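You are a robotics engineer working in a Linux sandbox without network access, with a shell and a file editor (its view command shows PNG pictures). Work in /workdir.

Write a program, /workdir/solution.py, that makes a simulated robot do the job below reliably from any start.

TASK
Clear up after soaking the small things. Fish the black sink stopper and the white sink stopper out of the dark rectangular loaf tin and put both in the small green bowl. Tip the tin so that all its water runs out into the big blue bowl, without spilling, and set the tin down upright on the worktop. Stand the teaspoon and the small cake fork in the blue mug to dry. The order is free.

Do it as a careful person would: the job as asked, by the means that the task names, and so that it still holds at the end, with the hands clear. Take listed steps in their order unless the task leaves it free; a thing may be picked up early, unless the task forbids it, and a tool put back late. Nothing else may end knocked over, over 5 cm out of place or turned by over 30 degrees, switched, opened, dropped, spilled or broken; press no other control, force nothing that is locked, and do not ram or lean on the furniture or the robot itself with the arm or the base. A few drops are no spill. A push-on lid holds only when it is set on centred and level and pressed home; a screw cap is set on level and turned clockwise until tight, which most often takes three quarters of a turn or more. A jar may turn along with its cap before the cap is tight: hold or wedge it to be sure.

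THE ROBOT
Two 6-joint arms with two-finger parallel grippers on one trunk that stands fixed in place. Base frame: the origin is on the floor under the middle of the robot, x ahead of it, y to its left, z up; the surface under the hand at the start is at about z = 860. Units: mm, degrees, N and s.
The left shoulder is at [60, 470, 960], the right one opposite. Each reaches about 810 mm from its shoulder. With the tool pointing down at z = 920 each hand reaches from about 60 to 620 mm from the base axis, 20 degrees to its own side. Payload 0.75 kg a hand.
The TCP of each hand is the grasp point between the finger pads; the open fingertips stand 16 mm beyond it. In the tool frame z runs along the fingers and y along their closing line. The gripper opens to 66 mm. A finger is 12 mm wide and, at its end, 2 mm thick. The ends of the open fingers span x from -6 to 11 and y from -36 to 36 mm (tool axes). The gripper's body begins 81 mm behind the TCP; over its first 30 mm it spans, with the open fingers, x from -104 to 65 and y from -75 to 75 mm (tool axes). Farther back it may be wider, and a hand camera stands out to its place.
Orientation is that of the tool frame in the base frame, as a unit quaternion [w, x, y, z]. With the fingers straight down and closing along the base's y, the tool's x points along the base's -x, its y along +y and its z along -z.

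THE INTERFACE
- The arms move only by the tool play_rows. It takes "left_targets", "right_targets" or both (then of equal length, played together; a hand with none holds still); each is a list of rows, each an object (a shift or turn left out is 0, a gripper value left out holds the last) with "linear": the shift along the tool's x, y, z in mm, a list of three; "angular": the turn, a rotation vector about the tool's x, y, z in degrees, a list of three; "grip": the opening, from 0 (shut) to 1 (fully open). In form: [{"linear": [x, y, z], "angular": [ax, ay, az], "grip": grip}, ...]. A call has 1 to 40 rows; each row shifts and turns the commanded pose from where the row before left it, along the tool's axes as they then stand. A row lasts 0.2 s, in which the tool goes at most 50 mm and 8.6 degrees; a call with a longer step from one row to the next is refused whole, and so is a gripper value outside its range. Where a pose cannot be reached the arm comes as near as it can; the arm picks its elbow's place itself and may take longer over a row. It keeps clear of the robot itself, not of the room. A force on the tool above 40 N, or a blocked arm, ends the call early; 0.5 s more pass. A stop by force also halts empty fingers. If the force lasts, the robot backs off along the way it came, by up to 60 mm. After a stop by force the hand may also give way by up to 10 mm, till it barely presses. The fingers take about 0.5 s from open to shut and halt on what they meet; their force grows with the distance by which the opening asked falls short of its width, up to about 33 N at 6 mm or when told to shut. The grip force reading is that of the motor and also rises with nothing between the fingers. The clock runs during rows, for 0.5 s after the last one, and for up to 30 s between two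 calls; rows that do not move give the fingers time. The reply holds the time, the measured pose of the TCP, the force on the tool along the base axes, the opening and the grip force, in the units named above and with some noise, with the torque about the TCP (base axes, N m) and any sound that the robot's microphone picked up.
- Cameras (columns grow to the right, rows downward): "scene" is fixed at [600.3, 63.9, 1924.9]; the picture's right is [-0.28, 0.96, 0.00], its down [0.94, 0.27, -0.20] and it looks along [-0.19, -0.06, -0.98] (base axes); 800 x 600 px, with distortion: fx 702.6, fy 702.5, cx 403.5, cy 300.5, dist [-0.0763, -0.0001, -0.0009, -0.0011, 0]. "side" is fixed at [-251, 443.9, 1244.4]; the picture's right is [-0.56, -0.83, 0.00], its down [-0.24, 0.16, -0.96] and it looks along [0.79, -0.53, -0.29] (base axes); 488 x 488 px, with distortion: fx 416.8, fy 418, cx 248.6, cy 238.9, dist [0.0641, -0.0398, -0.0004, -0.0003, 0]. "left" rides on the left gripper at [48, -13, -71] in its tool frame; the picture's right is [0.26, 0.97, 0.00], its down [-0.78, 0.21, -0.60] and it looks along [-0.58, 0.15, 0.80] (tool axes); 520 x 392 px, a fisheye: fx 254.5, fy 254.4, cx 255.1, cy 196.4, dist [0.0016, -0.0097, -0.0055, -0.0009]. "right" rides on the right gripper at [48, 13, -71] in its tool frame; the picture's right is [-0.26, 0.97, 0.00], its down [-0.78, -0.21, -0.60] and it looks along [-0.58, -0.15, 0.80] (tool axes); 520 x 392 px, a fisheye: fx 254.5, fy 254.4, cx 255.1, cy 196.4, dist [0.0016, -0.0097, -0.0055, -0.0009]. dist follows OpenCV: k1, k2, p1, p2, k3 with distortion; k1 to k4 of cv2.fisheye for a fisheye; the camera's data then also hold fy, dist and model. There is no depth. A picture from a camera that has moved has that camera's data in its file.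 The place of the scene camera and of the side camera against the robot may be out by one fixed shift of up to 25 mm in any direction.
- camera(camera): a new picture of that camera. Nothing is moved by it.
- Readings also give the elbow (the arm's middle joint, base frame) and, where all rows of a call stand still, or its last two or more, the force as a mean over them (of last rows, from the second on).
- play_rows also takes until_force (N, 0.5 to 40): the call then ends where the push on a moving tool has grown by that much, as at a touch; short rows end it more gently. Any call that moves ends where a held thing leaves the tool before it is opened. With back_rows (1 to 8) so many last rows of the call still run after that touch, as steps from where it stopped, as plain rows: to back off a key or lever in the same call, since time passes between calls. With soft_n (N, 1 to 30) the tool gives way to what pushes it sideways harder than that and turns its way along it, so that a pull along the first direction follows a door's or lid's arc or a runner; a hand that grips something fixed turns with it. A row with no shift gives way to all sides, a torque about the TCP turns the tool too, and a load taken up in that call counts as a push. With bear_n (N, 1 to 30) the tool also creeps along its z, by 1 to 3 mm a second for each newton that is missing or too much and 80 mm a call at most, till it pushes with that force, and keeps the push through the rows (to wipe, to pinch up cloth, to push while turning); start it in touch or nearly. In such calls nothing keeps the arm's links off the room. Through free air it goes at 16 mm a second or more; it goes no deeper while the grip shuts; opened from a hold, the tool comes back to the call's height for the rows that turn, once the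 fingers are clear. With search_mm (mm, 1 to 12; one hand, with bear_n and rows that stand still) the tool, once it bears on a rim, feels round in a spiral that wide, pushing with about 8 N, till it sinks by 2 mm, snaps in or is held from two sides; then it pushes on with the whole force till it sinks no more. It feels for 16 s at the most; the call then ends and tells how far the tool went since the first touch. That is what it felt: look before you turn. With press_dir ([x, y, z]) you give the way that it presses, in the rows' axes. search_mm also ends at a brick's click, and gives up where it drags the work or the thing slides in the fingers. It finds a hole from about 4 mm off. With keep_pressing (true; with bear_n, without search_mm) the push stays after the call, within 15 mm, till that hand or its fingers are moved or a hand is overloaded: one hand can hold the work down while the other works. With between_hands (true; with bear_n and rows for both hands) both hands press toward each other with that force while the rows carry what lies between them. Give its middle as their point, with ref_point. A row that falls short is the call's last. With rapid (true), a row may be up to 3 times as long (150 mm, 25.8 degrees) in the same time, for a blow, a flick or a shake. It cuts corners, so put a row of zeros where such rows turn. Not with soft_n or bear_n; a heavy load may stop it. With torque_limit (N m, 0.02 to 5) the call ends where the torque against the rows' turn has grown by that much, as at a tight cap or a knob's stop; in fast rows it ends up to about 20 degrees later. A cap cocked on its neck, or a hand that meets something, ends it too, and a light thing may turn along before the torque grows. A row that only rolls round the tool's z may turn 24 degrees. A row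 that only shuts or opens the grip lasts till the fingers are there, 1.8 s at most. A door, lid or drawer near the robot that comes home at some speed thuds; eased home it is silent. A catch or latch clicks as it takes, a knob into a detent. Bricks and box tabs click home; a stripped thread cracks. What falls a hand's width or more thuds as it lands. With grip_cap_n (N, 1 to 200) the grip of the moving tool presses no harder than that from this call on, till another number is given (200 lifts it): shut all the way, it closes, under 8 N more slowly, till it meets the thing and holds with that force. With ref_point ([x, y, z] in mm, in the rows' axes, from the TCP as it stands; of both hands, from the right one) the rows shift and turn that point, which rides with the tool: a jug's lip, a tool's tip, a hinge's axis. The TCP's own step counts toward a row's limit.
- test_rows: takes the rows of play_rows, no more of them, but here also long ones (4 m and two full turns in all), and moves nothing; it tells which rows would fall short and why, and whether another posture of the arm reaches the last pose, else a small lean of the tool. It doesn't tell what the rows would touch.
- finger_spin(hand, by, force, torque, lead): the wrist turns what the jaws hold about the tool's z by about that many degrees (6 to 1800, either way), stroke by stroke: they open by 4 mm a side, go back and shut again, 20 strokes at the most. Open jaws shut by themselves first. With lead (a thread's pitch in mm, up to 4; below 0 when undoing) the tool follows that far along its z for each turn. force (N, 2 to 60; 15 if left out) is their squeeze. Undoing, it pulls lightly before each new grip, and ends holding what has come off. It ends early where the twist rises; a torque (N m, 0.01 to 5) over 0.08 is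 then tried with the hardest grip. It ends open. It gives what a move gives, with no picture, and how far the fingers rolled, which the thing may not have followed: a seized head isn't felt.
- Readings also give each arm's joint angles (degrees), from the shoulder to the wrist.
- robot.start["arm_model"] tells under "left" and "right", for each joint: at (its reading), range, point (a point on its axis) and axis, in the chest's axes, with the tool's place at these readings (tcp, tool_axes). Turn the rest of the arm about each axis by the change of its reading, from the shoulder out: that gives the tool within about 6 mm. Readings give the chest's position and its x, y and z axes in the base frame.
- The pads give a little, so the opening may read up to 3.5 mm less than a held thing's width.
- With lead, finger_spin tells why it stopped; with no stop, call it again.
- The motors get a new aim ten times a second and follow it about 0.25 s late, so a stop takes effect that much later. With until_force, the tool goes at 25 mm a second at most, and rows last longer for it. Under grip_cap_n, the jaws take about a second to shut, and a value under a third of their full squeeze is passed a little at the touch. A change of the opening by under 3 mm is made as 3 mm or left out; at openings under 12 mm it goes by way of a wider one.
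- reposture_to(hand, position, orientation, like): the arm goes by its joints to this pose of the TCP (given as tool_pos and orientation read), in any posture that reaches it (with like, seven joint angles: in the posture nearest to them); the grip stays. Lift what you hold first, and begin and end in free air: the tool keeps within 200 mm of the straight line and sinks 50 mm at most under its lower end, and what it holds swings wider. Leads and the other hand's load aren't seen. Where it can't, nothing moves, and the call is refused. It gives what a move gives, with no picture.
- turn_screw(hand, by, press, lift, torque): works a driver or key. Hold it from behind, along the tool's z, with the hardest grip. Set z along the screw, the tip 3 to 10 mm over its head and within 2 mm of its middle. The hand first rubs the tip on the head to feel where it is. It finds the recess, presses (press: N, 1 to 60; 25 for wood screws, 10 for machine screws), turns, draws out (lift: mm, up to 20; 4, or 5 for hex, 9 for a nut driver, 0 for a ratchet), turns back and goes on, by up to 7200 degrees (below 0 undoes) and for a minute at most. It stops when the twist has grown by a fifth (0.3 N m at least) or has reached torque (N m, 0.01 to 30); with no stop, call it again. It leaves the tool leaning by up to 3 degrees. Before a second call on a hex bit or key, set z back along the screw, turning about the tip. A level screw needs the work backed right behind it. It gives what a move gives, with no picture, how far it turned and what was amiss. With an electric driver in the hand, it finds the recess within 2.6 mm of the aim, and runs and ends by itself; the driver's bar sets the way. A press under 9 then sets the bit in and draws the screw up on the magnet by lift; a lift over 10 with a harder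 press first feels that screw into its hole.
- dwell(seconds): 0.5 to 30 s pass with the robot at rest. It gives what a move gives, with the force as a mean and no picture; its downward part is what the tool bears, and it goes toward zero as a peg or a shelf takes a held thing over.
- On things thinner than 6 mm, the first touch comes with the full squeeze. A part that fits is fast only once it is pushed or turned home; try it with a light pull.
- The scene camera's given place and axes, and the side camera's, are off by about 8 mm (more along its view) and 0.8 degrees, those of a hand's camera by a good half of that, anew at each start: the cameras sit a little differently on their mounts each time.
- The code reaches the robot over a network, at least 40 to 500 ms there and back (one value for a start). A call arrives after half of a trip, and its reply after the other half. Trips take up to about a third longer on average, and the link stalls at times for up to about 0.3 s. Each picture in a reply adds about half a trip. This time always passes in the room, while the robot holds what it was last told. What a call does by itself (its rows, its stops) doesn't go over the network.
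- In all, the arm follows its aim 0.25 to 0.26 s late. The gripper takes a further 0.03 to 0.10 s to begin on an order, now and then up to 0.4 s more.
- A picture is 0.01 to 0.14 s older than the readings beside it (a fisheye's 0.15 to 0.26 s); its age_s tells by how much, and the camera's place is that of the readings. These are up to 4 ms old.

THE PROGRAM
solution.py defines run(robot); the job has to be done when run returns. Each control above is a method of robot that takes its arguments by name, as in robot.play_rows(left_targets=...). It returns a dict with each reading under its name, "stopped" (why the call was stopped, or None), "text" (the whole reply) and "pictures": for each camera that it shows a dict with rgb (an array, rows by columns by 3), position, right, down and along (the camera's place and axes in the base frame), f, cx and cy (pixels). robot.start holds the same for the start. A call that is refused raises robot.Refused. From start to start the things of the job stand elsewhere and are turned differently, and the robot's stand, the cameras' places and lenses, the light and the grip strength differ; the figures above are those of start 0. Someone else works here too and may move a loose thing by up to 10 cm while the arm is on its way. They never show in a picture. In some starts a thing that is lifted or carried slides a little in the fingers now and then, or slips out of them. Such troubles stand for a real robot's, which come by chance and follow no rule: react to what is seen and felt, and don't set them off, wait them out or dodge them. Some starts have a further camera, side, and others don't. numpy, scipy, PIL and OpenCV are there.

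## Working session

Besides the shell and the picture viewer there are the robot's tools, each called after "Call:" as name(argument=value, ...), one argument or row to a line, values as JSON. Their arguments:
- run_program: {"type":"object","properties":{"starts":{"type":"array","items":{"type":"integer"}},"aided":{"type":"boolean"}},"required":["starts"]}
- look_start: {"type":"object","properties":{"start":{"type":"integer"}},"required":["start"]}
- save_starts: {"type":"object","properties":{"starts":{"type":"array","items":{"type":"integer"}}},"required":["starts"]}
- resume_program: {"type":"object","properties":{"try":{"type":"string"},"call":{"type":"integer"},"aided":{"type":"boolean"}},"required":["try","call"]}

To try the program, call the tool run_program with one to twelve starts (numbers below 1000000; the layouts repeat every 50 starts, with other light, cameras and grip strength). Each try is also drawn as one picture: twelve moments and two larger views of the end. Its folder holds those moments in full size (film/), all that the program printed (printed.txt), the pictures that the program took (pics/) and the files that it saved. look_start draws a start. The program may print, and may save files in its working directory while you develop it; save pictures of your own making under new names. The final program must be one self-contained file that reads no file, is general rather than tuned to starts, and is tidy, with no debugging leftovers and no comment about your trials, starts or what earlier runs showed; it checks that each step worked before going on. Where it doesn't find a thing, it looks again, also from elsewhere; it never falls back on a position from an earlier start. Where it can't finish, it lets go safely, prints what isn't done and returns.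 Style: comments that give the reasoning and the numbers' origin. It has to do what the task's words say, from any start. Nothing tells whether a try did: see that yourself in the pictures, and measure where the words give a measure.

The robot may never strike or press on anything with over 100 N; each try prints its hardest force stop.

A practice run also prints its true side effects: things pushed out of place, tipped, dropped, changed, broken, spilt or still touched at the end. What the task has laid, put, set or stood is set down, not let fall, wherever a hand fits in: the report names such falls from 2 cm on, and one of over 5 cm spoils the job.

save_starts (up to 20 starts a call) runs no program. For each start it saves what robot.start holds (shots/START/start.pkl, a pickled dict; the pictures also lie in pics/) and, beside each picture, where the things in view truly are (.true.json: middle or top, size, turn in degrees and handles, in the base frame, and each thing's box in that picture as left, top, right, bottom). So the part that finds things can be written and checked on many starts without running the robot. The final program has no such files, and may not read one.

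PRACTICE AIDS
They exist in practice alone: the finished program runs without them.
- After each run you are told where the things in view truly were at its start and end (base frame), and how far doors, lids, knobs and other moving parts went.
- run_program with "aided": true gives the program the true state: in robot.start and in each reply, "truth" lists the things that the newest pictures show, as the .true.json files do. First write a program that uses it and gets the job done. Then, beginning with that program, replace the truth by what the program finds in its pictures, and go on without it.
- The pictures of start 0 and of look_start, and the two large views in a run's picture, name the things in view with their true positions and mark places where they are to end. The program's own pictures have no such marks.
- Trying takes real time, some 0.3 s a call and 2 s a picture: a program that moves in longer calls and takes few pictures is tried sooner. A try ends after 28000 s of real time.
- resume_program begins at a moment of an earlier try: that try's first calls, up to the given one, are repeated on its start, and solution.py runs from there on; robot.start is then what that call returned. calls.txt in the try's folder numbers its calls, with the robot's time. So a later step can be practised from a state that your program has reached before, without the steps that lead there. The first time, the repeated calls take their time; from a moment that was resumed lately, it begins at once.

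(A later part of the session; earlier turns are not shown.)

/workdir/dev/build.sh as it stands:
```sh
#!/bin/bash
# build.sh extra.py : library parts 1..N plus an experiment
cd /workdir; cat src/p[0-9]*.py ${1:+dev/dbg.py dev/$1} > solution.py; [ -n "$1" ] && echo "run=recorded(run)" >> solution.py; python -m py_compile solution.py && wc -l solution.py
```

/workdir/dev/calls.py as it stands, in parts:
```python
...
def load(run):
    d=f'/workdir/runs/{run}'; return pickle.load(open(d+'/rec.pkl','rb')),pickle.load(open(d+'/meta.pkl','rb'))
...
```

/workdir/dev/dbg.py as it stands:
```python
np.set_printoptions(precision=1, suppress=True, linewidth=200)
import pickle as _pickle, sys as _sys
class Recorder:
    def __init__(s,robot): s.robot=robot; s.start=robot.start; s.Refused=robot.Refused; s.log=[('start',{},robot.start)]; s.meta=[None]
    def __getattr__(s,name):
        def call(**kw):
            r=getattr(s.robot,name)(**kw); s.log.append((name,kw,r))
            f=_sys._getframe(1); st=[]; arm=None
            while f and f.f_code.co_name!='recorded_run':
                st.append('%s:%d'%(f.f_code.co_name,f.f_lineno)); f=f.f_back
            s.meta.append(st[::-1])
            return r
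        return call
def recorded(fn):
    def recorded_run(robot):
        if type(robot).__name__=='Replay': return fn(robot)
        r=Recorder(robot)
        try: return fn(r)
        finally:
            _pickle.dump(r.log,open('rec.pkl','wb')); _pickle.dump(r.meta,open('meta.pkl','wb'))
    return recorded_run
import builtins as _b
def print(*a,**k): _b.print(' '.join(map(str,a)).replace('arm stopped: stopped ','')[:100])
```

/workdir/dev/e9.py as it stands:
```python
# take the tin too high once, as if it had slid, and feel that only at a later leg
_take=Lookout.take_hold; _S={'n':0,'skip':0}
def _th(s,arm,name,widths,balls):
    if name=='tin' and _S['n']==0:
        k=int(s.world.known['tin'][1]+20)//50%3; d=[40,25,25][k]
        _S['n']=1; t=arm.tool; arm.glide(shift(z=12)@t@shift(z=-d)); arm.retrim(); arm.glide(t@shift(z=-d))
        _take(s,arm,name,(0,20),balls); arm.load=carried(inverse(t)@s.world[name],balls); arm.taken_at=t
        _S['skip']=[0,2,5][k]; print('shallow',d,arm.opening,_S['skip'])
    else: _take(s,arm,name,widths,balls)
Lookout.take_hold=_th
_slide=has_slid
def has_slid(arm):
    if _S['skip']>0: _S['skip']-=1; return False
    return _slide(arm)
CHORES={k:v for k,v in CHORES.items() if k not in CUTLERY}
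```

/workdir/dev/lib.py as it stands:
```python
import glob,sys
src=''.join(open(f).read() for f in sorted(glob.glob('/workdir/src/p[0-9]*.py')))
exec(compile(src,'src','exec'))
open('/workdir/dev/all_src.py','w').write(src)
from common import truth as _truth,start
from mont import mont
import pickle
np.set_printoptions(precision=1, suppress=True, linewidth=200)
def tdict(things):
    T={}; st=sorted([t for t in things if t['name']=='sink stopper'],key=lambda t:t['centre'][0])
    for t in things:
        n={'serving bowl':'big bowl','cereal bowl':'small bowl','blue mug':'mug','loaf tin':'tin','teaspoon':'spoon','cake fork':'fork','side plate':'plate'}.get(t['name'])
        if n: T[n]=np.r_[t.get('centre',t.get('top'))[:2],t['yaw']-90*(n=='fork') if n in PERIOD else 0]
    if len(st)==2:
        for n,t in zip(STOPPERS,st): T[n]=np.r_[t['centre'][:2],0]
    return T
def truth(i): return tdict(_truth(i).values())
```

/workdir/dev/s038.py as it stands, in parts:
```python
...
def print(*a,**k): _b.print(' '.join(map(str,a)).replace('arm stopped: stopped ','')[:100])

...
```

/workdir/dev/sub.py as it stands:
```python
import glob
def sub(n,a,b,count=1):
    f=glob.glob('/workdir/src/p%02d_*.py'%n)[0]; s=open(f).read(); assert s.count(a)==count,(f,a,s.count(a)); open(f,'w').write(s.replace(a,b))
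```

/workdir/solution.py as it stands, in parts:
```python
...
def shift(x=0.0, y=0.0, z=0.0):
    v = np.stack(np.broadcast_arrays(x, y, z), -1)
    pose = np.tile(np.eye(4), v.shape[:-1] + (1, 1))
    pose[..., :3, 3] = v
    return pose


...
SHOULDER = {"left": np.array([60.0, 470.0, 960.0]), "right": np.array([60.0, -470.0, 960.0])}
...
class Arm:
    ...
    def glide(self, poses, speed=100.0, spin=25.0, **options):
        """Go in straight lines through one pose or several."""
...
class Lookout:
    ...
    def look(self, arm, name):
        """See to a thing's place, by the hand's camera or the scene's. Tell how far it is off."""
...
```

```bash
cd /workdir/dev; ./build.sh e9.py; cp ../solution.py s039.py
```

```text
1605 solution.py
```

Call:
run_program(
  starts=[51,56,52],
  aided=true,
)

```text
start 51: the program ran to its end; ended at 368 s after 179 calls; force stops 0; side effects: none; picture: runs/039_start51/film.png
truly, at the start (base frame, mm): sink stopper middle [480.0, 330.0, 877.0], turned -90.0 degrees; cereal bowl middle [360.0, 137.0, 894.0], turned 113.0 degrees; sink stopper middle [580.0, 330.0, 877.0], turned -90.0 degrees; loaf tin middle [530.0, 330.0, 895.0], turned 0.0 degrees; serving bowl middle [595.0, 120.0, 910.0], turned -90.0 degrees; dark worktop top [660.0, 100.0, 860.0], turned -90.0 degrees; teaspoon middle [385.0, -170.0, 867.0], turned 161.0 degrees; blue mug top [550.0, -60.0, 867.0], turned 0.0 degrees; cake fork middle [490.0, -289.0, 863.0], turned 0.0 degrees; tumbler middle [430.0, -650.0, 906.0], turned -90.0 degrees; kitchen scale tare button middle [524.0, -685.0, 879.0], slid to -0.0 (shut 0.0, open 2.0)
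truly, at the end (base frame, mm): sink stopper middle [374.0, 149.0, 884.0], turned -137.0 degrees; cereal bowl middle [360.0, 137.0, 894.0], turned 113.0 degrees; sink stopper middle [343.0, 124.0, 889.0], turned -79.0 degrees; loaf tin middle [531.0, 347.0, 895.0], turned 0.0 degrees; serving bowl middle [595.0, 120.0, 910.0], turned -90.0 degrees; dark worktop top [660.0, 100.0, 860.0], turned -90.0 degrees; teaspoon middle [385.0, -170.0, 867.0], turned 161.0 degrees; blue mug top [550.0, -60.0, 867.0], turned 0.0 degrees; cake fork middle [490.0, -289.0, 863.0], turned 0.0 degrees; tumbler middle [430.0, -650.0, 906.0], turned -90.0 degrees; kitchen scale tare button middle [524.0, -685.0, 879.0], slid to -0.0 (shut 0.0, open 2.0)
truly, parts that move: kitchen scale tare button slides from 0 (shut) to 2 (open) mm: -0 at the start, -0 to -0 on the way, -0 at the end; toaster browning dial turns from 0 (shut) to 250 (open) degrees: 100 at the start, 100 to 100 on the way, 100 at the end; right base cupboard door turns from 0 (shut) to 108 (open) degrees: 0 at the start, 0 to 0 on the way, 0 at the end; toaster cancel button slides from 0 (shut) to 2 (open) mm: -0 at the start, -0 to -0 on the way, -0 at the end; toaster lever slides from 0 (shut) to 76 (open) mm: -0 at the start, -0 to -0 on the way, -0 at the end; kettle lid turns from 0 (shut) to 82 (open) degrees: -0 at the start, -0 to -0 on the way, -0 at the end
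white stopper: the white stopper isn't where it was
shallow 25 7.5 2
tin: it has slid in the fingers
All done.

start 56: the program ran to its end; ended at 333 s after 171 calls; force stops 0; side effects: none; picture: runs/039_start56/film.png
truly, at the start (base frame, mm): sink stopper middle [480.0, 380.0, 877.0], turned -90.0 degrees; cereal bowl middle [400.0, 170.0, 894.0], turned -90.0 degrees; sink stopper middle [580.0, 380.0, 877.0], turned -90.0 degrees; loaf tin middle [530.0, 380.0, 895.0], turned 0.0 degrees; serving bowl middle [595.0, 170.0, 910.0], turned -90.0 degrees; dark worktop top [660.0, 150.0, 860.0], turned -90.0 degrees; teaspoon middle [393.0, -160.0, 867.0], turned 158.0 degrees; blue mug top [410.0, -14.0, 867.0], turned 106.0 degrees; cake fork middle [490.0, -239.0, 863.0], turned 0.0 degrees; tumbler middle [430.0, -600.0, 906.0], turned -90.0 degrees; kitchen scale tare button middle [524.0, -635.0, 879.0], slid to -0.0 (shut 0.0, open 2.0); mug middle [405.0, 3.0, 907.0], turned 106.0 degrees; kitchen scale middle [610.0, -580.0, 869.0], turned -90.0 degrees
truly, at the end (base frame, mm): sink stopper middle [412.0, 183.0, 884.0], turned -132.0 degrees; cereal bowl middle [400.0, 170.0, 894.0], turned -90.0 degrees; sink stopper middle [387.0, 152.0, 890.0], turned -177.0 degrees; loaf tin middle [539.0, 391.0, 895.0], turned 1.0 degrees; serving bowl middle [595.0, 170.0, 910.0], turned -90.0 degrees; dark worktop top [660.0, 150.0, 860.0], turned -90.0 degrees; teaspoon middle [393.0, -160.0, 867.0], turned 158.0 degrees; blue mug top [410.0, -14.0, 867.0], turned 106.0 degrees; cake fork middle [490.0, -239.0, 863.0], turned 0.0 degrees; tumbler middle [430.0, -600.0, 906.0], turned -90.0 degrees; kitchen scale tare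 button middle [524.0, -635.0, 879.0], slid to -0.0 (shut 0.0, open 2.0)
truly, parts that move: kitchen scale tare button slides from 0 (shut) to 2 (open) mm: -0 at the start, -0 to -0 on the way, -0 at the end; toaster browning dial turns from 0 (shut) to 250 (open) degrees: 100 at the start, 100 to 100 on the way, 100 at the end; right base cupboard door turns from 0 (shut) to 108 (open) degrees: 0 at the start, 0 to 0 on the way, 0 at the end; toaster lever slides from 0 (shut) to 76 (open) mm: -0 at the start, -0 to -0 on the way, -0 at the end; toaster cancel button slides from 0 (shut) to 2 (open) mm: -0 at the start, -0 to -0 on the way, -0 at the end; kettle lid turns from 0 (shut) to 82 (open) degrees: -0 at the start, -0 to -0 on the way, -0 at the end
shallow 25 7.4 2
tin: it has slid in the fingers
All done.

start 52: the program ran to its end; ended at 362 s after 179 calls; force stops 0; side effects: none; picture: runs/039_start52/film.png
truly, at the start (base frame, mm): sink stopper middle [480.0, 280.0, 877.0], turned -90.0 degrees; cereal bowl middle [360.0, 89.0, 894.0], turned -94.0 degrees; sink stopper middle [580.0, 280.0, 877.0], turned -90.0 degrees; loaf tin middle [530.0, 280.0, 895.0], turned 0.0 degrees; serving bowl middle [595.0, 70.0, 910.0], turned -90.0 degrees; dark worktop top [660.0, 50.0, 860.0], turned -90.0 degrees; teaspoon middle [390.0, -276.0, 867.0], turned 128.0 degrees; blue mug top [550.0, -110.0, 867.0], turned 0.0 degrees; cake fork middle [490.0, -339.0, 863.0], turned 0.0 degrees; tumbler middle [430.0, -700.0, 906.0], turned -90.0 degrees; kitchen scale tare button middle [524.0, -735.0, 879.0], slid to -0.0 (shut 0.0, open 2.0)
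truly, at the end (base frame, mm): sink stopper middle [375.0, 101.0, 884.0], turned -97.0 degrees; cereal bowl middle [360.0, 89.0, 894.0], turned -95.0 degrees; sink stopper middle [342.0, 76.0, 889.0], turned -171.0 degrees; loaf tin middle [542.0, 292.0, 895.0], turned 1.0 degrees; serving bowl middle [595.0, 70.0, 910.0], turned -90.0 degrees; dark worktop top [660.0, 50.0, 860.0], turned -90.0 degrees; teaspoon middle [390.0, -276.0, 867.0], turned 128.0 degrees; blue mug top [550.0, -110.0, 867.0], turned 0.0 degrees; cake fork middle [490.0, -339.0, 863.0], turned 0.0 degrees; tumbler middle [430.0, -700.0, 906.0], turned -90.0 degrees; kitchen scale tare button middle [524.0, -735.0, 879.0], slid to -0.0 (shut 0.0, open 2.0)
truly, parts that move: kitchen scale tare button slides from 0 (shut) to 2 (open) mm: -0 at the start, -0 to -0 on the way, -0 at the end; toaster browning dial turns from 0 (shut) to 250 (open) degrees: 100 at the start, 100 to 100 on the way, 100 at the end; right base cupboard door turns from 0 (shut) to 108 (open) degrees: 0 at the start, 0 to 0 on the way, 0 at the end; toaster lever slides from 0 (shut) to 76 (open) mm: -0 at the start, -0 to -0 on the way, -0 at the end; toaster cancel button slides from 0 (shut) to 2 (open) mm: -0 at the start, -0 to -0 on the way, -0 at the end; kettle lid turns from 0 (shut) to 82 (open) degrees: -0 at the start, -0 to -0 on the way, -0 at the end
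shallow 25 7.3 5
tin: it has slid in the fingers
All done.
```

```bash
cd /workdir/dev; python - <<'EOF'
from calls import *
for d in sorted(glob.glob('/workdir/runs/039*')):
    L,M=load(d.split('/')[-1])
    print(d[-11:],[i for i,(n,k,r) in enumerate(L[1:],1) if 'out of reach' in r['text']],[i for i,m in enumerate(M) if m and any('ease_off' in x for x in m)])
EOF
python calls.py 039_start56 100 125 loaf | grep "lower\|let_go\|set_tin" | cut -c1-190 | sed 's/do_chore:1[0-9]*>//; s/empty_tin>//' | sed -E 's/ q \[[^]]*\]//'
```

```text
039_start51 [] [116]
039_start52 [] [116]
039_start56 [] [107, 165]
102 set_tin_d>lower>glide t199 n10 [533,445,996] lag [-1,1,-4,-1,1,0] w 6.7 F [4,0,2] [542 393 957] y2 t12 
103 set_tin_d>lower>glide t202 n8 [529,446,956] lag [-2,2,-1,0,1,0] w 6.7 F [3,2,3] [538 394 917] y1 t12 
104 set_tin_d>lower>glide t204 n6 [531,443,939] lag [-1,0,3,-1,0,0] w 6.7 F [2,1,6] [535 390 902] y1 t8 
105 set_tin_d>lower>glide t205 n6 [531,446,923] lag [1,1,7,-1,-1,1] w 7.0 F [3,2,11] [535 387 895] y1 t0 
106 set_tin_d>lower>glide t207 n6 [533,445,918] lag [5,1,19,-1,-2,1] w 5.9 F [3,2,21] [535 387 895] y0 t0 
107 set_tin_d>lower>ease_off t209 n5 [533,444,919] lag [0,0,1,-1,0,0] w 5.5 F [-3,1,2] [536 386 895] y0 t0 
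108 set_tin_d>let_go>grip t210 n2 [533,444,918] lag [0,0,0,-1,0,0] w 43.7 F [2,0,1] [536 386 895] y0 t0 
109 set_tin_d>glide t212 n8 [516,463,975] lag [-2,-2,-19,-1,2,0] w 43.7 F [0,-2,-9] [536 386 895] y0 t0 
```

```bash
cd /workdir/dev; cat > ed8.py <<'EOF'
from sub import sub
sub(5,'''TOO_COSTLY = 100.0
''','''# Each term of a plan's cost is scaled to reach about 1 where it begins to matter. This rules a plan out.
TOO_COSTLY = 100.0
''')
sub(5,"# Each term of a plan's cost is scaled to reach about 1 where it begins to matter. This rules a plan out.",
      "# Each term of a plan's cost reaches about 1 where it begins to matter. This cost rules a plan out.")
sub(5,'''        for depth in (4, 7, 10, 13):
            self.glide(shift(z=-depth) @ pose, speed=30)
            if origin''','''        for depth in (4, 7, 10, 13):
            self.glide(shift(z=-depth) @ pose, speed=30)
            # The force reading is mostly friction. A hand that stays 3 mm above its aim tells more.
            if origin''')
sub(5,'''        """What these poses cost for bringing the hand near the vessels or the worktop."""''',
'''        """What these poses cost for bringing the hand near the vessels or the worktop.

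        The fingertips are guided to 2 mm, so 12 mm is ample for them. A few degrees of error move
        the hand's body by a centimetre, so it wants 28 mm.
        """''')
sub(6,'''        """Go through these poses, given in a thing's frame, and see at each that it has stayed."""''',
'''        """Go through these poses, given in a thing's frame, and see at each that it has stayed.

        The steps should shrink, so that the last one leaves little room for error. Up to 8 mm are
        made good in the next step, and up to 25 mm by doing the step again.
        """''')
sub(6,'''        """Choose an arm and a grip, and look from close by that the thing is where the plan has it."""''',
'''        """Choose an arm and a grip, and look from close by that the thing is where the plan has it."""''')
sub(6,'''# An outline scores 0.75''','''PLAN_SLACK = 15.0  # a thing may be this far off before the room that a plan has left is used up
# An outline scores 0.75''')
sub(6,"if self.look(arm, name) < 15:","if self.look(arm, name) < PLAN_SLACK:")
sub(6,"if self.look(arm, vessel) < 15:","if self.look(arm, vessel) < PLAN_SLACK:")
sub(8,'if lookout.look(arm, "big bowl") > 15:','if lookout.look(arm, "big bowl") > PLAN_SLACK:')
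sub(6,'''REACHED = ((250.0, -620.0), (780.0, 620.0))  # the corners of the worktop that the hands can reach
''','''REACH = 780.0  # from a shoulder, along the worktop
REACHED = ((250.0, -620.0), (REACH, 620.0))  # the corners of the part of it that is searched
''')
sub(6,"in SHOULDER.values()) > 780:","in SHOULDER.values()) > REACH:")
sub(7,'''KNOB_RELEASE = 26.0
KNOB_WIDTHS = (9.0, 19.0)
''','''KNOB_RELEASE = 26.0  # just enough to come clear, since the bowl is narrow
KNOB_WIDTHS = (9.0, 19.0)  # a knob is 15 mm thick, and the pads give by up to 3.5 mm
''')
sub(8,'''WALL_OPENING = 44.0
''','''WALL_OPENING = 44.0  # 15 mm to spare on either side of the flange
''')
sub(2,'''# The joints' ranges''','''# The joints' ranges''',0)
EOF
python ed8.py; ./build.sh none.py; cp ../solution.py s040.py; awk 'length>104{print FILENAME":"FNR": "$0}' ../src/p*.py; rm -rf ../old/src_h; cp -r ../src ../old/src_h
```

```text
1603 solution.py
```

Call:
run_program(
  starts=[106,107,108,109,110,111,112,119,125,129,133,139],
  aided=true,
)

```text
start 106: the program ran to its end; ended at 367 s after 194 calls; force stops 0; side effects: none; picture: runs/040_start106/film.png
truly, at the start (base frame, mm): sink stopper middle [480.0, 380.0, 877.0], turned -90.0 degrees; cereal bowl middle [400.0, 170.0, 894.0], turned -90.0 degrees; sink stopper middle [580.0, 380.0, 877.0], turned -90.0 degrees; loaf tin middle [530.0, 380.0, 895.0], turned 0.0 degrees; serving bowl middle [595.0, 170.0, 910.0], turned -90.0 degrees; dark worktop top [660.0, 150.0, 860.0], turned -90.0 degrees; teaspoon middle [393.0, -160.0, 867.0], turned 158.0 degrees; blue mug top [410.0, -14.0, 867.0], turned 106.0 degrees; cake fork middle [490.0, -239.0, 863.0], turned 0.0 degrees; tumbler middle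 [430.0, -600.0, 906.0], turned -90.0 degrees; kitchen scale tare button middle [524.0, -635.0, 879.0], slid to -0.0 (shut 0.0, open 2.0); mug middle [405.0, 3.0, 907.0], turned 106.0 degrees; kitchen scale middle [610.0, -580.0, 869.0], turned -90.0 degrees
truly, at the end (base frame, mm): sink stopper middle [412.0, 183.0, 884.0], turned -131.0 degrees; cereal bowl middle [400.0, 170.0, 894.0], turned -90.0 degrees; sink stopper middle [386.0, 151.0, 889.0], turned -177.0 degrees; loaf tin middle [533.0, 392.0, 895.0], turned 1.0 degrees; serving bowl middle [595.0, 170.0, 910.0], turned -90.0 degrees; dark worktop top [660.0, 150.0, 860.0], turned -90.0 degrees; teaspoon middle [420.0, -1.0, 926.0], turned -177.0 degrees; blue mug top [410.0, -14.0, 867.0], turned 106.0 degrees; cake fork middle [413.0, -4.0, 932.0], turned -6.0 degrees; tumbler middle [430.0, -600.0, 906.0], turned -90.0 degrees; kitchen scale tare button middle [524.0, -635.0, 879.0], slid to -0.0 (shut 0.0, open 2.0)
truly, parts that move: kitchen scale tare button slides from 0 (shut) to 2 (open) mm: -0 at the start, -0 to -0 on the way, -0 at the end; toaster browning dial turns from 0 (shut) to 250 (open) degrees: 100 at the start, 100 to 100 on the way, 100 at the end; right base cupboard door turns from 0 (shut) to 108 (open) degrees: 0 at the start, 0 to 0 on the way, 0 at the end; toaster lever slides from 0 (shut) to 76 (open) mm: -0 at the start, -0 to -0 on the way, -0 at the end; toaster cancel button slides from 0 (shut) to 2 (open) mm: -0 at the start, -0 to -0 on the way, -0 at the end; kettle lid turns from 0 (shut) to 82 (open) degrees: -0 at the start, -0 to -0 on the way, -0 at the end; kettle switch turns from 0 (shut) to 14 (open) degrees: 0 at the start, 0 to 0 on the way,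 0 at the end; top drawer slides from 0 (shut) to 595 (open) mm: 0 at the start, 0 to 0 on the way, 0 at the end
All done.

start 107: the program ran to its end; ended at 400 s after 190 calls; force stops 0; side effects: none; picture: runs/040_start107/film.png
truly, at the start (base frame, mm): sink stopper middle [480.0, 380.0, 877.0], turned -90.0 degrees; cereal bowl middle [379.0, 118.0, 894.0], turned -180.0 degrees; sink stopper middle [580.0, 380.0, 877.0], turned -90.0 degrees; loaf tin middle [530.0, 380.0, 895.0], turned 0.0 degrees; serving bowl middle [595.0, 170.0, 910.0], turned -90.0 degrees; dark worktop top [660.0, 150.0, 860.0], turned -90.0 degrees; teaspoon middle [402.0, -164.0, 867.0], turned 43.0 degrees; blue mug top [494.0, -30.0, 867.0], turned 171.0 degrees; cake fork middle [490.0, -239.0, 863.0], turned 0.0 degrees; tumbler middle [430.0, -600.0, 906.0], turned -90.0 degrees; kitchen scale tare button middle [524.0, -635.0, 879.0], slid to -0.0 (shut 0.0, open 2.0); kitchen scale middle [610.0, -580.0, 869.0], turned -90.0 degrees
truly, at the end (base frame, mm): sink stopper middle [392.0, 130.0, 884.0], turned -138.0 degrees; cereal bowl middle [379.0, 118.0, 894.0], turned -180.0 degrees; sink stopper middle [362.0, 103.0, 890.0], turned 177.0 degrees; loaf tin middle [531.0, 398.0, 895.0], turned 0.0 degrees; serving bowl middle [595.0, 170.0, 910.0], turned -90.0 degrees; dark worktop top [660.0, 150.0, 860.0], turned -90.0 degrees; teaspoon middle [505.0, -17.0, 928.0], turned -161.0 degrees; blue mug top [494.0, -30.0, 867.0], turned 171.0 degrees; cake fork middle [490.0, -19.0, 926.0], turned -13.0 degrees; tumbler middle [430.0, -600.0, 906.0], turned -90.0 degrees; kitchen scale tare button middle [524.0, -635.0, 879.0],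 slid to -0.0 (shut 0.0, open 2.0)
truly, parts that move: kitchen scale tare button slides from 0 (shut) to 2 (open) mm: -0 at the start, -0 to -0 on the way, -0 at the end; right base cupboard door turns from 0 (shut) to 108 (open) degrees: 0 at the start, 0 to 0 on the way, 0 at the end; toaster browning dial turns from 0 (shut) to 250 (open) degrees: 100 at the start, 100 to 100 on the way, 100 at the end; toaster lever slides from 0 (shut) to 76 (open) mm: -0 at the start, -0 to -0 on the way, -0 at the end; toaster cancel button slides from 0 (shut) to 2 (open) mm: -0 at the start, -0 to -0 on the way, -0 at the end; kettle lid turns from 0 (shut) to 82 (open) degrees: -0 at the start, -0 to -0 on the way, -0 at the end; top drawer slides from 0 (shut) to 595 (open) mm: 0 at the start, 0 to 0 on the way, 0 at the end; kettle switch turns from 0 (shut) to 14 (open) degrees: 0 at the start, 0 to 0 on the way, 0 at the end
All done.

start 108: the program ran to its end; ended at 429 s after 204 calls; force stops 0; side effects: none; picture: runs/040_start108/film.png
truly, at the start (base frame, mm): sink stopper middle [480.0, 330.0, 877.0], turned -90.0 degrees; cereal bowl middle [400.0, 120.0, 894.0], turned -90.0 degrees; sink stopper middle [580.0, 330.0, 877.0], turned -90.0 degrees; loaf tin middle [530.0, 330.0, 895.0], turned 0.0 degrees; serving bowl middle [595.0, 120.0, 910.0], turned -90.0 degrees; dark worktop top [660.0, 100.0, 860.0], turned -90.0 degrees; teaspoon middle [392.0, -119.0, 867.0], turned -141.0 degrees; blue mug top [550.0, -60.0, 867.0], turned 0.0 degrees; cake fork middle [490.0, -289.0, 863.0], turned 0.0 degrees; tumbler middle [430.0, -650.0, 906.0], turned -90.0 degrees; kitchen scale tare button middle [524.0, -685.0,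 879.0], slid to -0.0 (shut 0.0, open 2.0)
truly, at the end (base frame, mm): sink stopper middle [413.0, 134.0, 885.0], turned -120.0 degrees; cereal bowl middle [400.0, 120.0, 894.0], turned -90.0 degrees; sink stopper middle [386.0, 103.0, 889.0], turned -164.0 degrees; loaf tin middle [533.0, 341.0, 895.0], turned 1.0 degrees; serving bowl middle [595.0, 120.0, 910.0], turned -90.0 degrees; dark worktop top [660.0, 100.0, 860.0], turned -90.0 degrees; teaspoon middle [567.0, -61.0, 928.0], turned -174.0 degrees; blue mug top [550.0, -60.0, 867.0], turned 0.0 degrees; cake fork middle [559.0, -57.0, 927.0], turned -104.0 degrees; tumbler middle [430.0, -650.0, 906.0], turned -90.0 degrees; kitchen scale tare button middle [524.0, -685.0, 879.0], slid to -0.0 (shut 0.0, open 2.0)
truly, parts that move: kitchen scale tare button slides from 0 (shut) to 2 (open) mm: -0 at the start, -0 to -0 on the way, -0 at the end; right base cupboard door turns from 0 (shut) to 108 (open) degrees: 0 at the start, 0 to 0 on the way, 0 at the end; toaster browning dial turns from 0 (shut) to 250 (open) degrees: 100 at the start, 100 to 100 on the way, 100 at the end; toaster lever slides from 0 (shut) to 76 (open) mm: -0 at the start, -0 to -0 on the way, -0 at the end; toaster cancel button slides from 0 (shut) to 2 (open) mm: -0 at the start, -0 to -0 on the way, -0 at the end; kettle lid turns from 0 (shut) to 82 (open) degrees: -0 at the start, -0 to -0 on the way, -0 at the end; kettle switch turns from 0 (shut) to 14 (open) degrees: 0 at the start, 0 to 0 on the way, 0 at the end
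fork: the fork isn't where it was
All done.

start 109: the program ran to its end; ended at 400 s after 191 calls; force stops 0; side effects: none; picture: runs/040_start109/film.png
truly, at the start (base frame, mm): sink stopper middle [430.0, 380.0, 877.0], turned -90.0 degrees; cereal bowl middle [317.0, 198.0, 894.0], turned -93.0 degrees; sink stopper middle [530.0, 380.0, 877.0], turned -90.0 degrees; loaf tin middle [480.0, 380.0, 895.0], turned 0.0 degrees; serving bowl middle [545.0, 170.0, 910.0], turned -90.0 degrees; dark worktop top [610.0, 150.0, 860.0], turned -90.0 degrees; teaspoon middle [378.0, 36.0, 867.0], turned 98.0 degrees; blue mug top [500.0, -10.0, 867.0], turned 0.0 degrees; cake fork middle [440.0, -239.0, 863.0], turned 0.0 degrees; tumbler middle [380.0, -600.0, 906.0], turned -90.0 degrees; kitchen scale tare button middle [474.0, -635.0, 879.0], slid to -0.0 (shut 0.0, open 2.0); kitchen scale middle [560.0, -580.0, 869.0], turned -90.0 degrees
truly, at the end (base frame, mm): sink stopper middle [332.0, 212.0, 885.0], turned -153.0 degrees; cereal bowl middle [317.0, 198.0, 894.0], turned -93.0 degrees; sink stopper middle [300.0, 185.0, 888.0], turned -108.0 degrees; loaf tin middle [481.0, 396.0, 895.0], turned 0.0 degrees; serving bowl middle [545.0, 170.0, 910.0], turned -90.0 degrees; dark worktop top [610.0, 150.0, 860.0], turned -90.0 degrees; teaspoon middle [517.0, -14.0, 929.0], turned 170.0 degrees; blue mug top [500.0, -10.0, 867.0], turned 0.0 degrees; cake fork middle [510.0, -2.0, 926.0], turned -88.0 degrees; tumbler middle [380.0, -600.0, 906.0], turned -90.0 degrees; kitchen scale tare button middle [474.0, -635.0, 879.0], slid to -0.0 (shut 0.0, open 2.0); kitchen scale middle [560.0, -580.0, 869.0], turned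 -90.0 degrees
truly, parts that move: kitchen scale tare button slides from 0 (shut) to 2 (open) mm: -0 at the start, -0 to -0 on the way, -0 at the end; toaster browning dial turns from 0 (shut) to 250 (open) degrees: 100 at the start, 100 to 100 on the way, 100 at the end; top drawer slides from 0 (shut) to 595 (open) mm: 0 at the start, 0 to 0 on the way, 0 at the end; right base cupboard door turns from 0 (shut) to 108 (open) degrees: 0 at the start, 0 to 0 on the way, 0 at the end; toaster cancel button slides from 0 (shut) to 2 (open) mm: -0 at the start, -0 to -0 on the way, -0 at the end; toaster lever slides from 0 (shut) to 76 (open) mm: -0 at the start, -0 to -0 on the way, -0 at the end; kettle switch turns from 0 (shut) to 14 (open) degrees: 0 at the start, 0 to 0 on the way, 0 at the end; kettle lid turns from 0 (shut) to 82 (open) degrees: -0 at the start, -0 to -0 on the way, -0 at the end
All done.

start 110: the program ran to its end; ended at 418 s after 214 calls; force stops 0; side effects: none; picture: runs/040_start110/film.png
truly, at the start (base frame, mm): sink stopper middle [480.0, 330.0, 877.0], turned -90.0 degrees; cereal bowl middle [370.0, 65.0, 894.0], turned -9.0 degrees; sink stopper middle [580.0, 330.0, 877.0], turned -90.0 degrees; loaf tin middle [530.0, 330.0, 895.0], turned 0.0 degrees; serving bowl middle [595.0, 120.0, 910.0], turned -90.0 degrees; dark worktop top [660.0, 100.0, 860.0], turned -90.0 degrees; teaspoon middle [425.0, -101.0, 867.0], turned 123.0 degrees; blue mug top [550.0, -60.0, 867.0], turned 0.0 degrees; cake fork middle [490.0, -289.0, 863.0], turned 0.0 degrees; tumbler middle [430.0, -650.0, 906.0], turned -90.0 degrees; kitchen scale tare button middle [524.0, -685.0, 879.0], slid to -0.0 (shut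 0.0, open 2.0)
truly, at the end (base frame, mm): sink stopper middle [384.0, 78.0, 885.0], turned -128.0 degrees; cereal bowl middle [370.0, 65.0, 894.0], turned -9.0 degrees; sink stopper middle [353.0, 50.0, 888.0], turned -176.0 degrees; loaf tin middle [530.0, 346.0, 895.0], turned 0.0 degrees; serving bowl middle [595.0, 120.0, 910.0], turned -90.0 degrees; dark worktop top [660.0, 100.0, 860.0], turned -90.0 degrees; teaspoon middle [561.0, -40.0, 932.0], turned -108.0 degrees; blue mug top [550.0, -60.0, 867.0], turned 0.0 degrees; cake fork middle [563.0, -54.0, 926.0], turned -51.0 degrees; tumbler middle [430.0, -650.0, 906.0], turned -90.0 degrees; kitchen scale tare button middle [524.0, -685.0, 879.0], slid to -0.0 (shut 0.0, open 2.0)
truly, parts that move: kitchen scale tare button slides from 0 (shut) to 2 (open) mm: -0 at the start, -0 to -0 on the way, -0 at the end; toaster browning dial turns from 0 (shut) to 250 (open) degrees: 100 at the start, 100 to 100 on the way, 100 at the end; right base cupboard door turns from 0 (shut) to 108 (open) degrees: 0 at the start, 0 to 0 on the way, 0 at the end; toaster lever slides from 0 (shut) to 76 (open) mm: -0 at the start, -0 to -0 on the way, -0 at the end; toaster cancel button slides from 0 (shut) to 2 (open) mm: -0 at the start, -0 to -0 on the way, -0 at the end; kettle lid turns from 0 (shut) to 82 (open) degrees: -0 at the start, -0 to -0 on the way, -0 at the end; kettle switch turns from 0 (shut) to 14 (open) degrees: 0 at the start, 0 to 0 on the way, 0 at the end
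tin: it has slid in the fingers
All done.

start 111: the program ran to its end; ended at 399 s after 192 calls; force stops 0; side effects: none; picture: runs/040_start111/film.png
truly, at the start (base frame, mm): sink stopper middle [480.0, 280.0, 877.0], turned -90.0 degrees; cereal bowl middle [367.0, -17.0, 894.0], turned -11.0 degrees; sink stopper middle [580.0, 280.0, 877.0], turned -90.0 degrees; loaf tin middle [530.0, 280.0, 895.0], turned 0.0 degrees; serving bowl middle [595.0, 70.0, 910.0], turned -90.0 degrees; dark worktop top [660.0, 50.0, 860.0], turned -90.0 degrees; teaspoon middle [385.0, -184.0, 867.0], turned 46.0 degrees; blue mug top [550.0, -110.0, 867.0], turned 0.0 degrees; cake fork middle [490.0, -339.0, 863.0], turned 0.0 degrees; tumbler middle [430.0, -700.0, 906.0], turned -90.0 degrees; kitchen scale tare button middle [524.0, -735.0, 879.0], slid to -0.0 (shut 0.0, open 2.0)
truly, at the end (base frame, mm): sink stopper middle [384.0, -7.0, 885.0], turned -179.0 degrees; cereal bowl middle [367.0, -17.0, 894.0], turned -11.0 degrees; sink stopper middle [352.0, -27.0, 887.0], turned -147.0 degrees; loaf tin middle [539.0, 296.0, 895.0], turned 1.0 degrees; serving bowl middle [595.0, 70.0, 910.0], turned -90.0 degrees; dark worktop top [660.0, 50.0, 860.0], turned -90.0 degrees; teaspoon middle [564.0, -104.0, 927.0], turned -173.0 degrees; blue mug top [550.0, -110.0, 867.0], turned 0.0 degrees; cake fork middle [560.0, -112.0, 927.0], turned -67.0 degrees; tumbler middle [430.0, -700.0, 906.0], turned -90.0 degrees; kitchen scale tare button middle [524.0, -735.0, 879.0], slid to -0.0 (shut 0.0, open 2.0)
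truly, parts that move: kitchen scale tare button slides from 0 (shut) to 2 (open) mm: -0 at the start, -0 to -0 on the way, -0 at the end; toaster browning dial turns from 0 (shut) to 250 (open) degrees: 100 at the start, 100 to 100 on the way, 100 at the end; right base cupboard door turns from 0 (shut) to 108 (open) degrees: 0 at the start, 0 to 0 on the way, 0 at the end; toaster lever slides from 0 (shut) to 76 (open) mm: -0 at the start, -0 to -0 on the way, -0 at the end; toaster cancel button slides from 0 (shut) to 2 (open) mm: -0 at the start, -0 to -0 on the way, -0 at the end; kettle lid turns from 0 (shut) to 82 (open) degrees: -0 at the start, -0 to -0 on the way, -0 at the end; kettle switch turns from 0 (shut) to 14 (open) degrees: 0 at the start, 0 to 0 on the way, 0 at the end; top drawer slides from 0 (shut) to 595 (open) mm: 0 at the start, 0 to 0 on the way, 0 at the end
All done.

start 112: the program ran to its end; ended at 474 s after 207 calls; force stops 0; side effects: none; picture: runs/040_start112/film.png
truly, at the start (base frame, mm): sink stopper middle [480.0, 330.0, 877.0], turned -90.0 degrees; cereal bowl middle [364.0, 107.0, 894.0], turned -84.0 degrees; sink stopper middle [580.0, 330.0, 877.0], turned -90.0 degrees; loaf tin middle [530.0, 330.0, 895.0], turned 0.0 degrees; serving bowl middle [595.0, 120.0, 910.0], turned -90.0 degrees; dark worktop top [660.0, 100.0, 860.0], turned -90.0 degrees; teaspoon middle [465.0, -91.0, 867.0], turned -77.0 degrees; blue mug top [550.0, -60.0, 867.0], turned 0.0 degrees; cake fork middle [490.0, -289.0, 863.0], turned 0.0 degrees; tumbler middle [430.0, -650.0, 906.0], turned -90.0 degrees; kitchen scale tare button middle [524.0, -685.0, 879.0], slid to -0.0 (shut 0.0, open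 2.0); kitchen scale middle [610.0, -630.0, 869.0], turned -90.0 degrees
truly, at the end (base frame, mm): sink stopper middle [379.0, 118.0, 884.0], turned -139.0 degrees; cereal bowl middle [364.0, 107.0, 894.0], turned -84.0 degrees; sink stopper middle [346.0, 94.0, 889.0], turned 174.0 degrees; loaf tin middle [537.0, 344.0, 895.0], turned 1.0 degrees; serving bowl middle [595.0, 120.0, 910.0], turned -90.0 degrees; dark worktop top [660.0, 100.0, 860.0], turned -90.0 degrees; teaspoon middle [572.0, -61.0, 931.0], turned -179.0 degrees; blue mug top [550.0, -60.0, 867.0], turned 0.0 degrees; cake fork middle [563.0, -57.0, 928.0], turned -100.0 degrees; tumbler middle [430.0, -650.0, 906.0], turned -90.0 degrees; kitchen scale tare button middle [524.0, -685.0, 879.0], slid to -0.0 (shut 0.0, open 2.0)
truly, parts that move: kitchen scale tare button slides from 0 (shut) to 2 (open) mm: -0 at the start, -0 to -0 on the way, -0 at the end; toaster browning dial turns from 0 (shut) to 250 (open) degrees: 100 at the start, 100 to 100 on the way, 100 at the end; right base cupboard door turns from 0 (shut) to 108 (open) degrees: 0 at the start, 0 to 0 on the way, 0 at the end; toaster lever slides from 0 (shut) to 76 (open) mm: -0 at the start, -0 to -0 on the way, -0 at the end; toaster cancel button slides from 0 (shut) to 2 (open) mm: -0 at the start, -0 to -0 on the way, -0 at the end; kettle lid turns from 0 (shut) to 82 (open) degrees: -0 at the start, -0 to -0 on the way, -0 at the end; kettle switch turns from 0 (shut) to 14 (open) degrees: 0 at the start, 0 to 0 on the way, 0 at the end; top drawer slides from 0 (shut) to 595 (open) mm: 0 at the start, 0 to 0 on the way, 0 at the end
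All done.

start 119: the program ran to its end; ended at 402 s after 194 calls; force stops 0; side effects: none; picture: runs/040_start119/film.png
truly, at the start (base frame, mm): sink stopper middle [480.0, 330.0, 877.0], turned -90.0 degrees; cereal bowl middle [367.0, 107.0, 894.0], turned 81.0 degrees; sink stopper middle [580.0, 330.0, 877.0], turned -90.0 degrees; loaf tin middle [530.0, 330.0, 895.0], turned 0.0 degrees; serving bowl middle [595.0, 120.0, 910.0], turned -90.0 degrees; dark worktop top [660.0, 100.0, 860.0], turned -90.0 degrees; teaspoon middle [405.0, -171.0, 867.0], turned -80.0 degrees; blue mug top [550.0, -60.0, 867.0], turned 0.0 degrees; cake fork middle [490.0, -289.0, 863.0], turned 0.0 degrees; tumbler middle [430.0, -650.0, 906.0], turned -90.0 degrees; kitchen scale tare button middle [524.0, -685.0, 879.0], slid to -0.0 (shut 0.0, open 2.0)
truly, at the end (base frame, mm): sink stopper middle [377.0, 121.0, 884.0], turned -153.0 degrees; cereal bowl middle [367.0, 107.0, 894.0], turned 81.0 degrees; sink stopper middle [349.0, 92.0, 890.0], turned 176.0 degrees; loaf tin middle [540.0, 347.0, 895.0], turned 1.0 degrees; serving bowl middle [595.0, 120.0, 910.0], turned -90.0 degrees; dark worktop top [660.0, 100.0, 860.0], turned -90.0 degrees; teaspoon middle [568.0, -58.0, 929.0], turned -171.0 degrees; blue mug top [550.0, -60.0, 867.0], turned 0.0 degrees; cake fork middle [562.0, -49.0, 928.0], turned -90.0 degrees; tumbler middle [430.0, -650.0, 906.0], turned -90.0 degrees; kitchen scale tare button middle [524.0, -685.0, 879.0], slid to -0.0 (shut 0.0, open 2.0)
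truly, parts that move: kitchen scale tare button slides from 0 (shut) to 2 (open) mm: -0 at the start, -0 to -0 on the way, -0 at the end; toaster browning dial turns from 0 (shut) to 250 (open) degrees: 100 at the start, 100 to 100 on the way, 100 at the end; right base cupboard door turns from 0 (shut) to 108 (open) degrees: 0 at the start, 0 to 0 on the way, 0 at the end; toaster lever slides from 0 (shut) to 76 (open) mm: -0 at the start, -0 to -0 on the way, -0 at the end; kettle lid turns from 0 (shut) to 82 (open) degrees: -0 at the start, -0 to -0 on the way, -0 at the end; kettle switch turns from 0 (shut) to 14 (open) degrees: 0 at the start, 0 to 0 on the way, 0 at the end; top drawer slides from 0 (shut) to 595 (open) mm: 0 at the start, 0 to 0 on the way, 0 at the end
All done.

start 125: the program ran to its end; ended at 366 s after 191 calls; force stops 0; side effects: none; picture: runs/040_start125/film.png
truly, at the start (base frame, mm): sink stopper middle [430.0, 330.0, 877.0], turned -90.0 degrees; cereal bowl middle [309.0, -11.0, 894.0], turned -2.0 degrees; sink stopper middle [530.0, 330.0, 877.0], turned -90.0 degrees; loaf tin middle [480.0, 330.0, 895.0], turned 0.0 degrees; serving bowl middle [530.0, 114.0, 910.0], turned 0.0 degrees; dark worktop top [610.0, 100.0, 860.0], turned -90.0 degrees; teaspoon middle [337.0, -177.0, 867.0], turned -61.0 degrees; blue mug top [500.0, -60.0, 867.0], turned 0.0 degrees; cake fork middle [440.0, -289.0, 863.0], turned 0.0 degrees; tumbler middle [380.0, -650.0, 906.0], turned -90.0 degrees; kitchen scale tare button middle [474.0, -685.0, 879.0], slid to -0.0 (shut 0.0, open 2.0); kitchen scale middle [560.0, -630.0, 869.0], turned -90.0 degrees; mug middle [518.0, -60.0, 907.0], turned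 0.0 degrees
truly, at the end (base frame, mm): sink stopper middle [326.0, -3.0, 884.0], turned -124.0 degrees; cereal bowl middle [309.0, -11.0, 894.0], turned -2.0 degrees; sink stopper middle [291.0, -21.0, 889.0], turned -169.0 degrees; loaf tin middle [480.0, 340.0, 895.0], turned 0.0 degrees; serving bowl middle [530.0, 114.0, 910.0], turned 0.0 degrees; dark worktop top [610.0, 100.0, 860.0], turned -90.0 degrees; teaspoon middle [497.0, -43.0, 928.0], turned -89.0 degrees; blue mug top [500.0, -60.0, 867.0], turned 0.0 degrees; cake fork middle [506.0, -50.0, 927.0], turned 3.0 degrees; tumbler middle [380.0, -650.0, 906.0], turned -90.0 degrees; kitchen scale tare button middle [474.0, -685.0, 879.0], slid to -0.0 (shut 0.0, open 2.0); kitchen scale middle [560.0, -630.0, 869.0], turned -90.0 degrees
truly, parts that move: kitchen scale tare button slides from 0 (shut) to 2 (open) mm: -0 at the start, -0 to -0 on the way, -0 at the end; toaster browning dial turns from 0 (shut) to 250 (open) degrees: 100 at the start, 100 to 100 on the way, 100 at the end; right base cupboard door turns from 0 (shut) to 108 (open) degrees: 0 at the start, 0 to 0 on the way, 0 at the end; toaster cancel button slides from 0 (shut) to 2 (open) mm: -0 at the start, -0 to -0 on the way, -0 at the end; toaster lever slides from 0 (shut) to 76 (open) mm: -0 at the start, -0 to -0 on the way, -0 at the end; kettle lid turns from 0 (shut) to 82 (open) degrees: -0 at the start, -0 to -0 on the way, -0 at the end; kettle switch turns from 0 (shut) to 14 (open) degrees: 0 at the start, 0 to 0 on the way, 0 at the end
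All done.

start 129: the program ran to its end; ended at 394 s after 191 calls; force stops 0; side effects: none; picture: runs/040_start129/film.png
truly, at the start (base frame, mm): sink stopper middle [430.0, 380.0, 877.0], turned -90.0 degrees; cereal bowl middle [314.0, 199.0, 894.0], turned -15.0 degrees; sink stopper middle [530.0, 380.0, 877.0], turned -90.0 degrees; loaf tin middle [480.0, 380.0, 895.0], turned 0.0 degrees; serving bowl middle [545.0, 170.0, 910.0], turned -90.0 degrees; dark worktop top [610.0, 150.0, 860.0], turned -90.0 degrees; teaspoon middle [440.0, -100.0, 867.0], turned 0.0 degrees; blue mug top [417.0, -22.0, 867.0], turned 1.0 degrees; cake fork middle [440.0, -239.0, 863.0], turned 0.0 degrees; tumbler middle [380.0, -600.0, 906.0], turned -90.0 degrees; kitchen scale tare button middle [474.0, -635.0, 879.0], slid to -0.0 (shut 0.0, open 2.0); kitchen scale middle [560.0, -580.0, 869.0], turned -90.0 degrees
truly, at the end (base frame, mm): sink stopper middle [327.0, 211.0, 884.0], turned -137.0 degrees; cereal bowl middle [314.0, 199.0, 894.0], turned -15.0 degrees; sink stopper middle [297.0, 184.0, 890.0], turned -107.0 degrees; loaf tin middle [480.0, 397.0, 895.0], turned 0.0 degrees; serving bowl middle [545.0, 170.0, 910.0], turned -90.0 degrees; dark worktop top [610.0, 150.0, 860.0], turned -90.0 degrees; teaspoon middle [427.0, -9.0, 928.0], turned -100.0 degrees; blue mug top [417.0, -22.0, 867.0], turned 1.0 degrees; cake fork middle [421.0, -14.0, 928.0], turned -56.0 degrees; tumbler middle [380.0, -600.0, 906.0], turned -90.0 degrees; kitchen scale middle [560.0, -580.0, 869.0], turned -90.0 degrees
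truly, parts that move: kitchen scale tare button slides from 0 (shut) to 2 (open) mm: -0 at the start, -0 to -0 on the way, -0 at the end; toaster browning dial turns from 0 (shut) to 250 (open) degrees: 100 at the start, 100 to 100 on the way, 100 at the end; top drawer slides from 0 (shut) to 595 (open) mm: 0 at the start, 0 to 0 on the way, 0 at the end; right base cupboard door turns from 0 (shut) to 108 (open) degrees: 0 at the start, 0 to 0 on the way, 0 at the end; toaster cancel button slides from 0 (shut) to 2 (open) mm: -0 at the start, -0 to -0 on the way, -0 at the end; toaster lever slides from 0 (shut) to 76 (open) mm: -0 at the start, -0 to -0 on the way, -0 at the end; kettle switch turns from 0 (shut) to 14 (open) degrees: 0 at the start, 0 to 0 on the way, 0 at the end; kettle lid turns from 0 (shut) to 82 (open) degrees: -0 at the start, -0 to -0 on the way, -0 at the end
All done.

start 133: the program ran to its end; ended at 371 s after 191 calls; force stops 0; side effects: none; picture: runs/040_start133/film.png
truly, at the start (base frame, mm): sink stopper middle [480.0, 280.0, 877.0], turned -90.0 degrees; cereal bowl middle [384.0, 120.0, 894.0], turned -180.0 degrees; sink stopper middle [580.0, 280.0, 877.0], turned -90.0 degrees; loaf tin middle [530.0, 280.0, 895.0], turned 0.0 degrees; serving bowl middle [595.0, 70.0, 910.0], turned -90.0 degrees; dark worktop top [660.0, 50.0, 860.0], turned -90.0 degrees; teaspoon middle [419.0, -317.0, 867.0], turned -108.0 degrees; blue mug top [448.0, -169.0, 867.0], turned -175.0 degrees; cake fork middle [490.0, -339.0, 863.0], turned 0.0 degrees; tumbler middle [430.0, -700.0, 906.0], turned -90.0 degrees; mug middle [430.0, -171.0, 907.0], turned -175.0 degrees; kitchen scale tare button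 middle [524.0, -735.0, 879.0], slid to -0.0 (shut 0.0, open 2.0)
truly, at the end (base frame, mm): sink stopper middle [398.0, 132.0, 885.0], turned -122.0 degrees; cereal bowl middle [384.0, 120.0, 894.0], turned -180.0 degrees; sink stopper middle [368.0, 105.0, 889.0], turned 148.0 degrees; loaf tin middle [534.0, 291.0, 895.0], turned 1.0 degrees; serving bowl middle [595.0, 70.0, 910.0], turned -90.0 degrees; dark worktop top [660.0, 50.0, 860.0], turned -90.0 degrees; teaspoon middle [447.0, -150.0, 929.0], turned -87.0 degrees; blue mug top [448.0, -169.0, 867.0], turned -175.0 degrees; cake fork middle [451.0, -160.0, 926.0], turned -8.0 degrees; tumbler middle [430.0, -700.0, 906.0], turned -90.0 degrees; kitchen scale tare button middle [524.0, -735.0, 879.0], slid to -0.0 (shut 0.0, open 2.0)
truly, parts that move: kitchen scale tare button slides from 0 (shut) to 2 (open) mm: -0 at the start, -0 to -0 on the way, -0 at the end; toaster browning dial turns from 0 (shut) to 250 (open) degrees: 100 at the start, 100 to 100 on the way, 100 at the end; right base cupboard door turns from 0 (shut) to 108 (open) degrees: 0 at the start, 0 to 0 on the way, 0 at the end; toaster cancel button slides from 0 (shut) to 2 (open) mm: -0 at the start, -0 to -0 on the way, -0 at the end; toaster lever slides from 0 (shut) to 76 (open) mm: -0 at the start, -0 to -0 on the way, -0 at the end; kettle lid turns from 0 (shut) to 82 (open) degrees: -0 at the start, -0 to -0 on the way, -0 at the end; kettle switch turns from 0 (shut) to 14 (open) degrees: 0 at the start, 0 to 0 on the way, 0 at the end
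All done.

start 139: the program ran to its end; ended at 500 s after 201 calls; force stops 0; side effects: none; picture: runs/040_start139/film.png
truly, at the start (base frame, mm): sink stopper middle [480.0, 330.0, 877.0], turned -90.0 degrees; cereal bowl middle [366.0, 97.0, 894.0], turned 100.0 degrees; sink stopper middle [580.0, 330.0, 877.0], turned -90.0 degrees; loaf tin middle [530.0, 330.0, 895.0], turned 0.0 degrees; serving bowl middle [595.0, 120.0, 910.0], turned -90.0 degrees; dark worktop top [660.0, 100.0, 860.0], turned -90.0 degrees; teaspoon middle [458.0, -124.0, 867.0], turned -97.0 degrees; blue mug top [550.0, -60.0, 867.0], turned 0.0 degrees; cake fork middle [490.0, -289.0, 863.0], turned 0.0 degrees; tumbler middle [430.0, -650.0, 906.0], turned -90.0 degrees; kitchen scale tare button middle [524.0, -685.0, 879.0], slid to -0.0 (shut 0.0, open 2.0)
truly, at the end (base frame, mm): sink stopper middle [377.0, 111.0, 884.0], turned -153.0 degrees; cereal bowl middle [366.0, 97.0, 894.0], turned 100.0 degrees; sink stopper middle [350.0, 82.0, 889.0], turned 142.0 degrees; loaf tin middle [533.0, 343.0, 895.0], turned 1.0 degrees; serving bowl middle [595.0, 120.0, 910.0], turned -90.0 degrees; dark worktop top [660.0, 100.0, 860.0], turned -90.0 degrees; teaspoon middle [565.0, -52.0, 927.0], turned -101.0 degrees; blue mug top [550.0, -60.0, 867.0], turned 0.0 degrees; cake fork middle [561.0, -62.0, 926.0], turned -75.0 degrees; tumbler middle [430.0, -650.0, 906.0], turned -90.0 degrees; kitchen scale tare button middle [524.0, -685.0, 879.0], slid to -0.0 (shut 0.0, open 2.0)
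truly, parts that move: kitchen scale tare button slides from 0 (shut) to 2 (open) mm: -0 at the start, -0 to -0 on the way, -0 at the end; toaster browning dial turns from 0 (shut) to 250 (open) degrees: 100 at the start, 100 to 100 on the way, 100 at the end; right base cupboard door turns from 0 (shut) to 108 (open) degrees: 0 at the start, 0 to 0 on the way, 0 at the end; toaster lever slides from 0 (shut) to 76 (open) mm: -0 at the start, -0 to -0 on the way, -0 at the end; toaster cancel button slides from 0 (shut) to 2 (open) mm: -0 at the start, -0 to -0 on the way, -0 at the end; kettle lid turns from 0 (shut) to 82 (open) degrees: -0 at the start, -0 to -0 on the way, -0 at the end; kettle switch turns from 0 (shut) to 14 (open) degrees: 0 at the start, 0 to 0 on the way, 0 at the end; top drawer slides from 0 (shut) to 595 (open) mm: 0 at the start, 0 to 0 on the way, 0 at the end
white stopper: the white stopper isn't where it was
All done.
```

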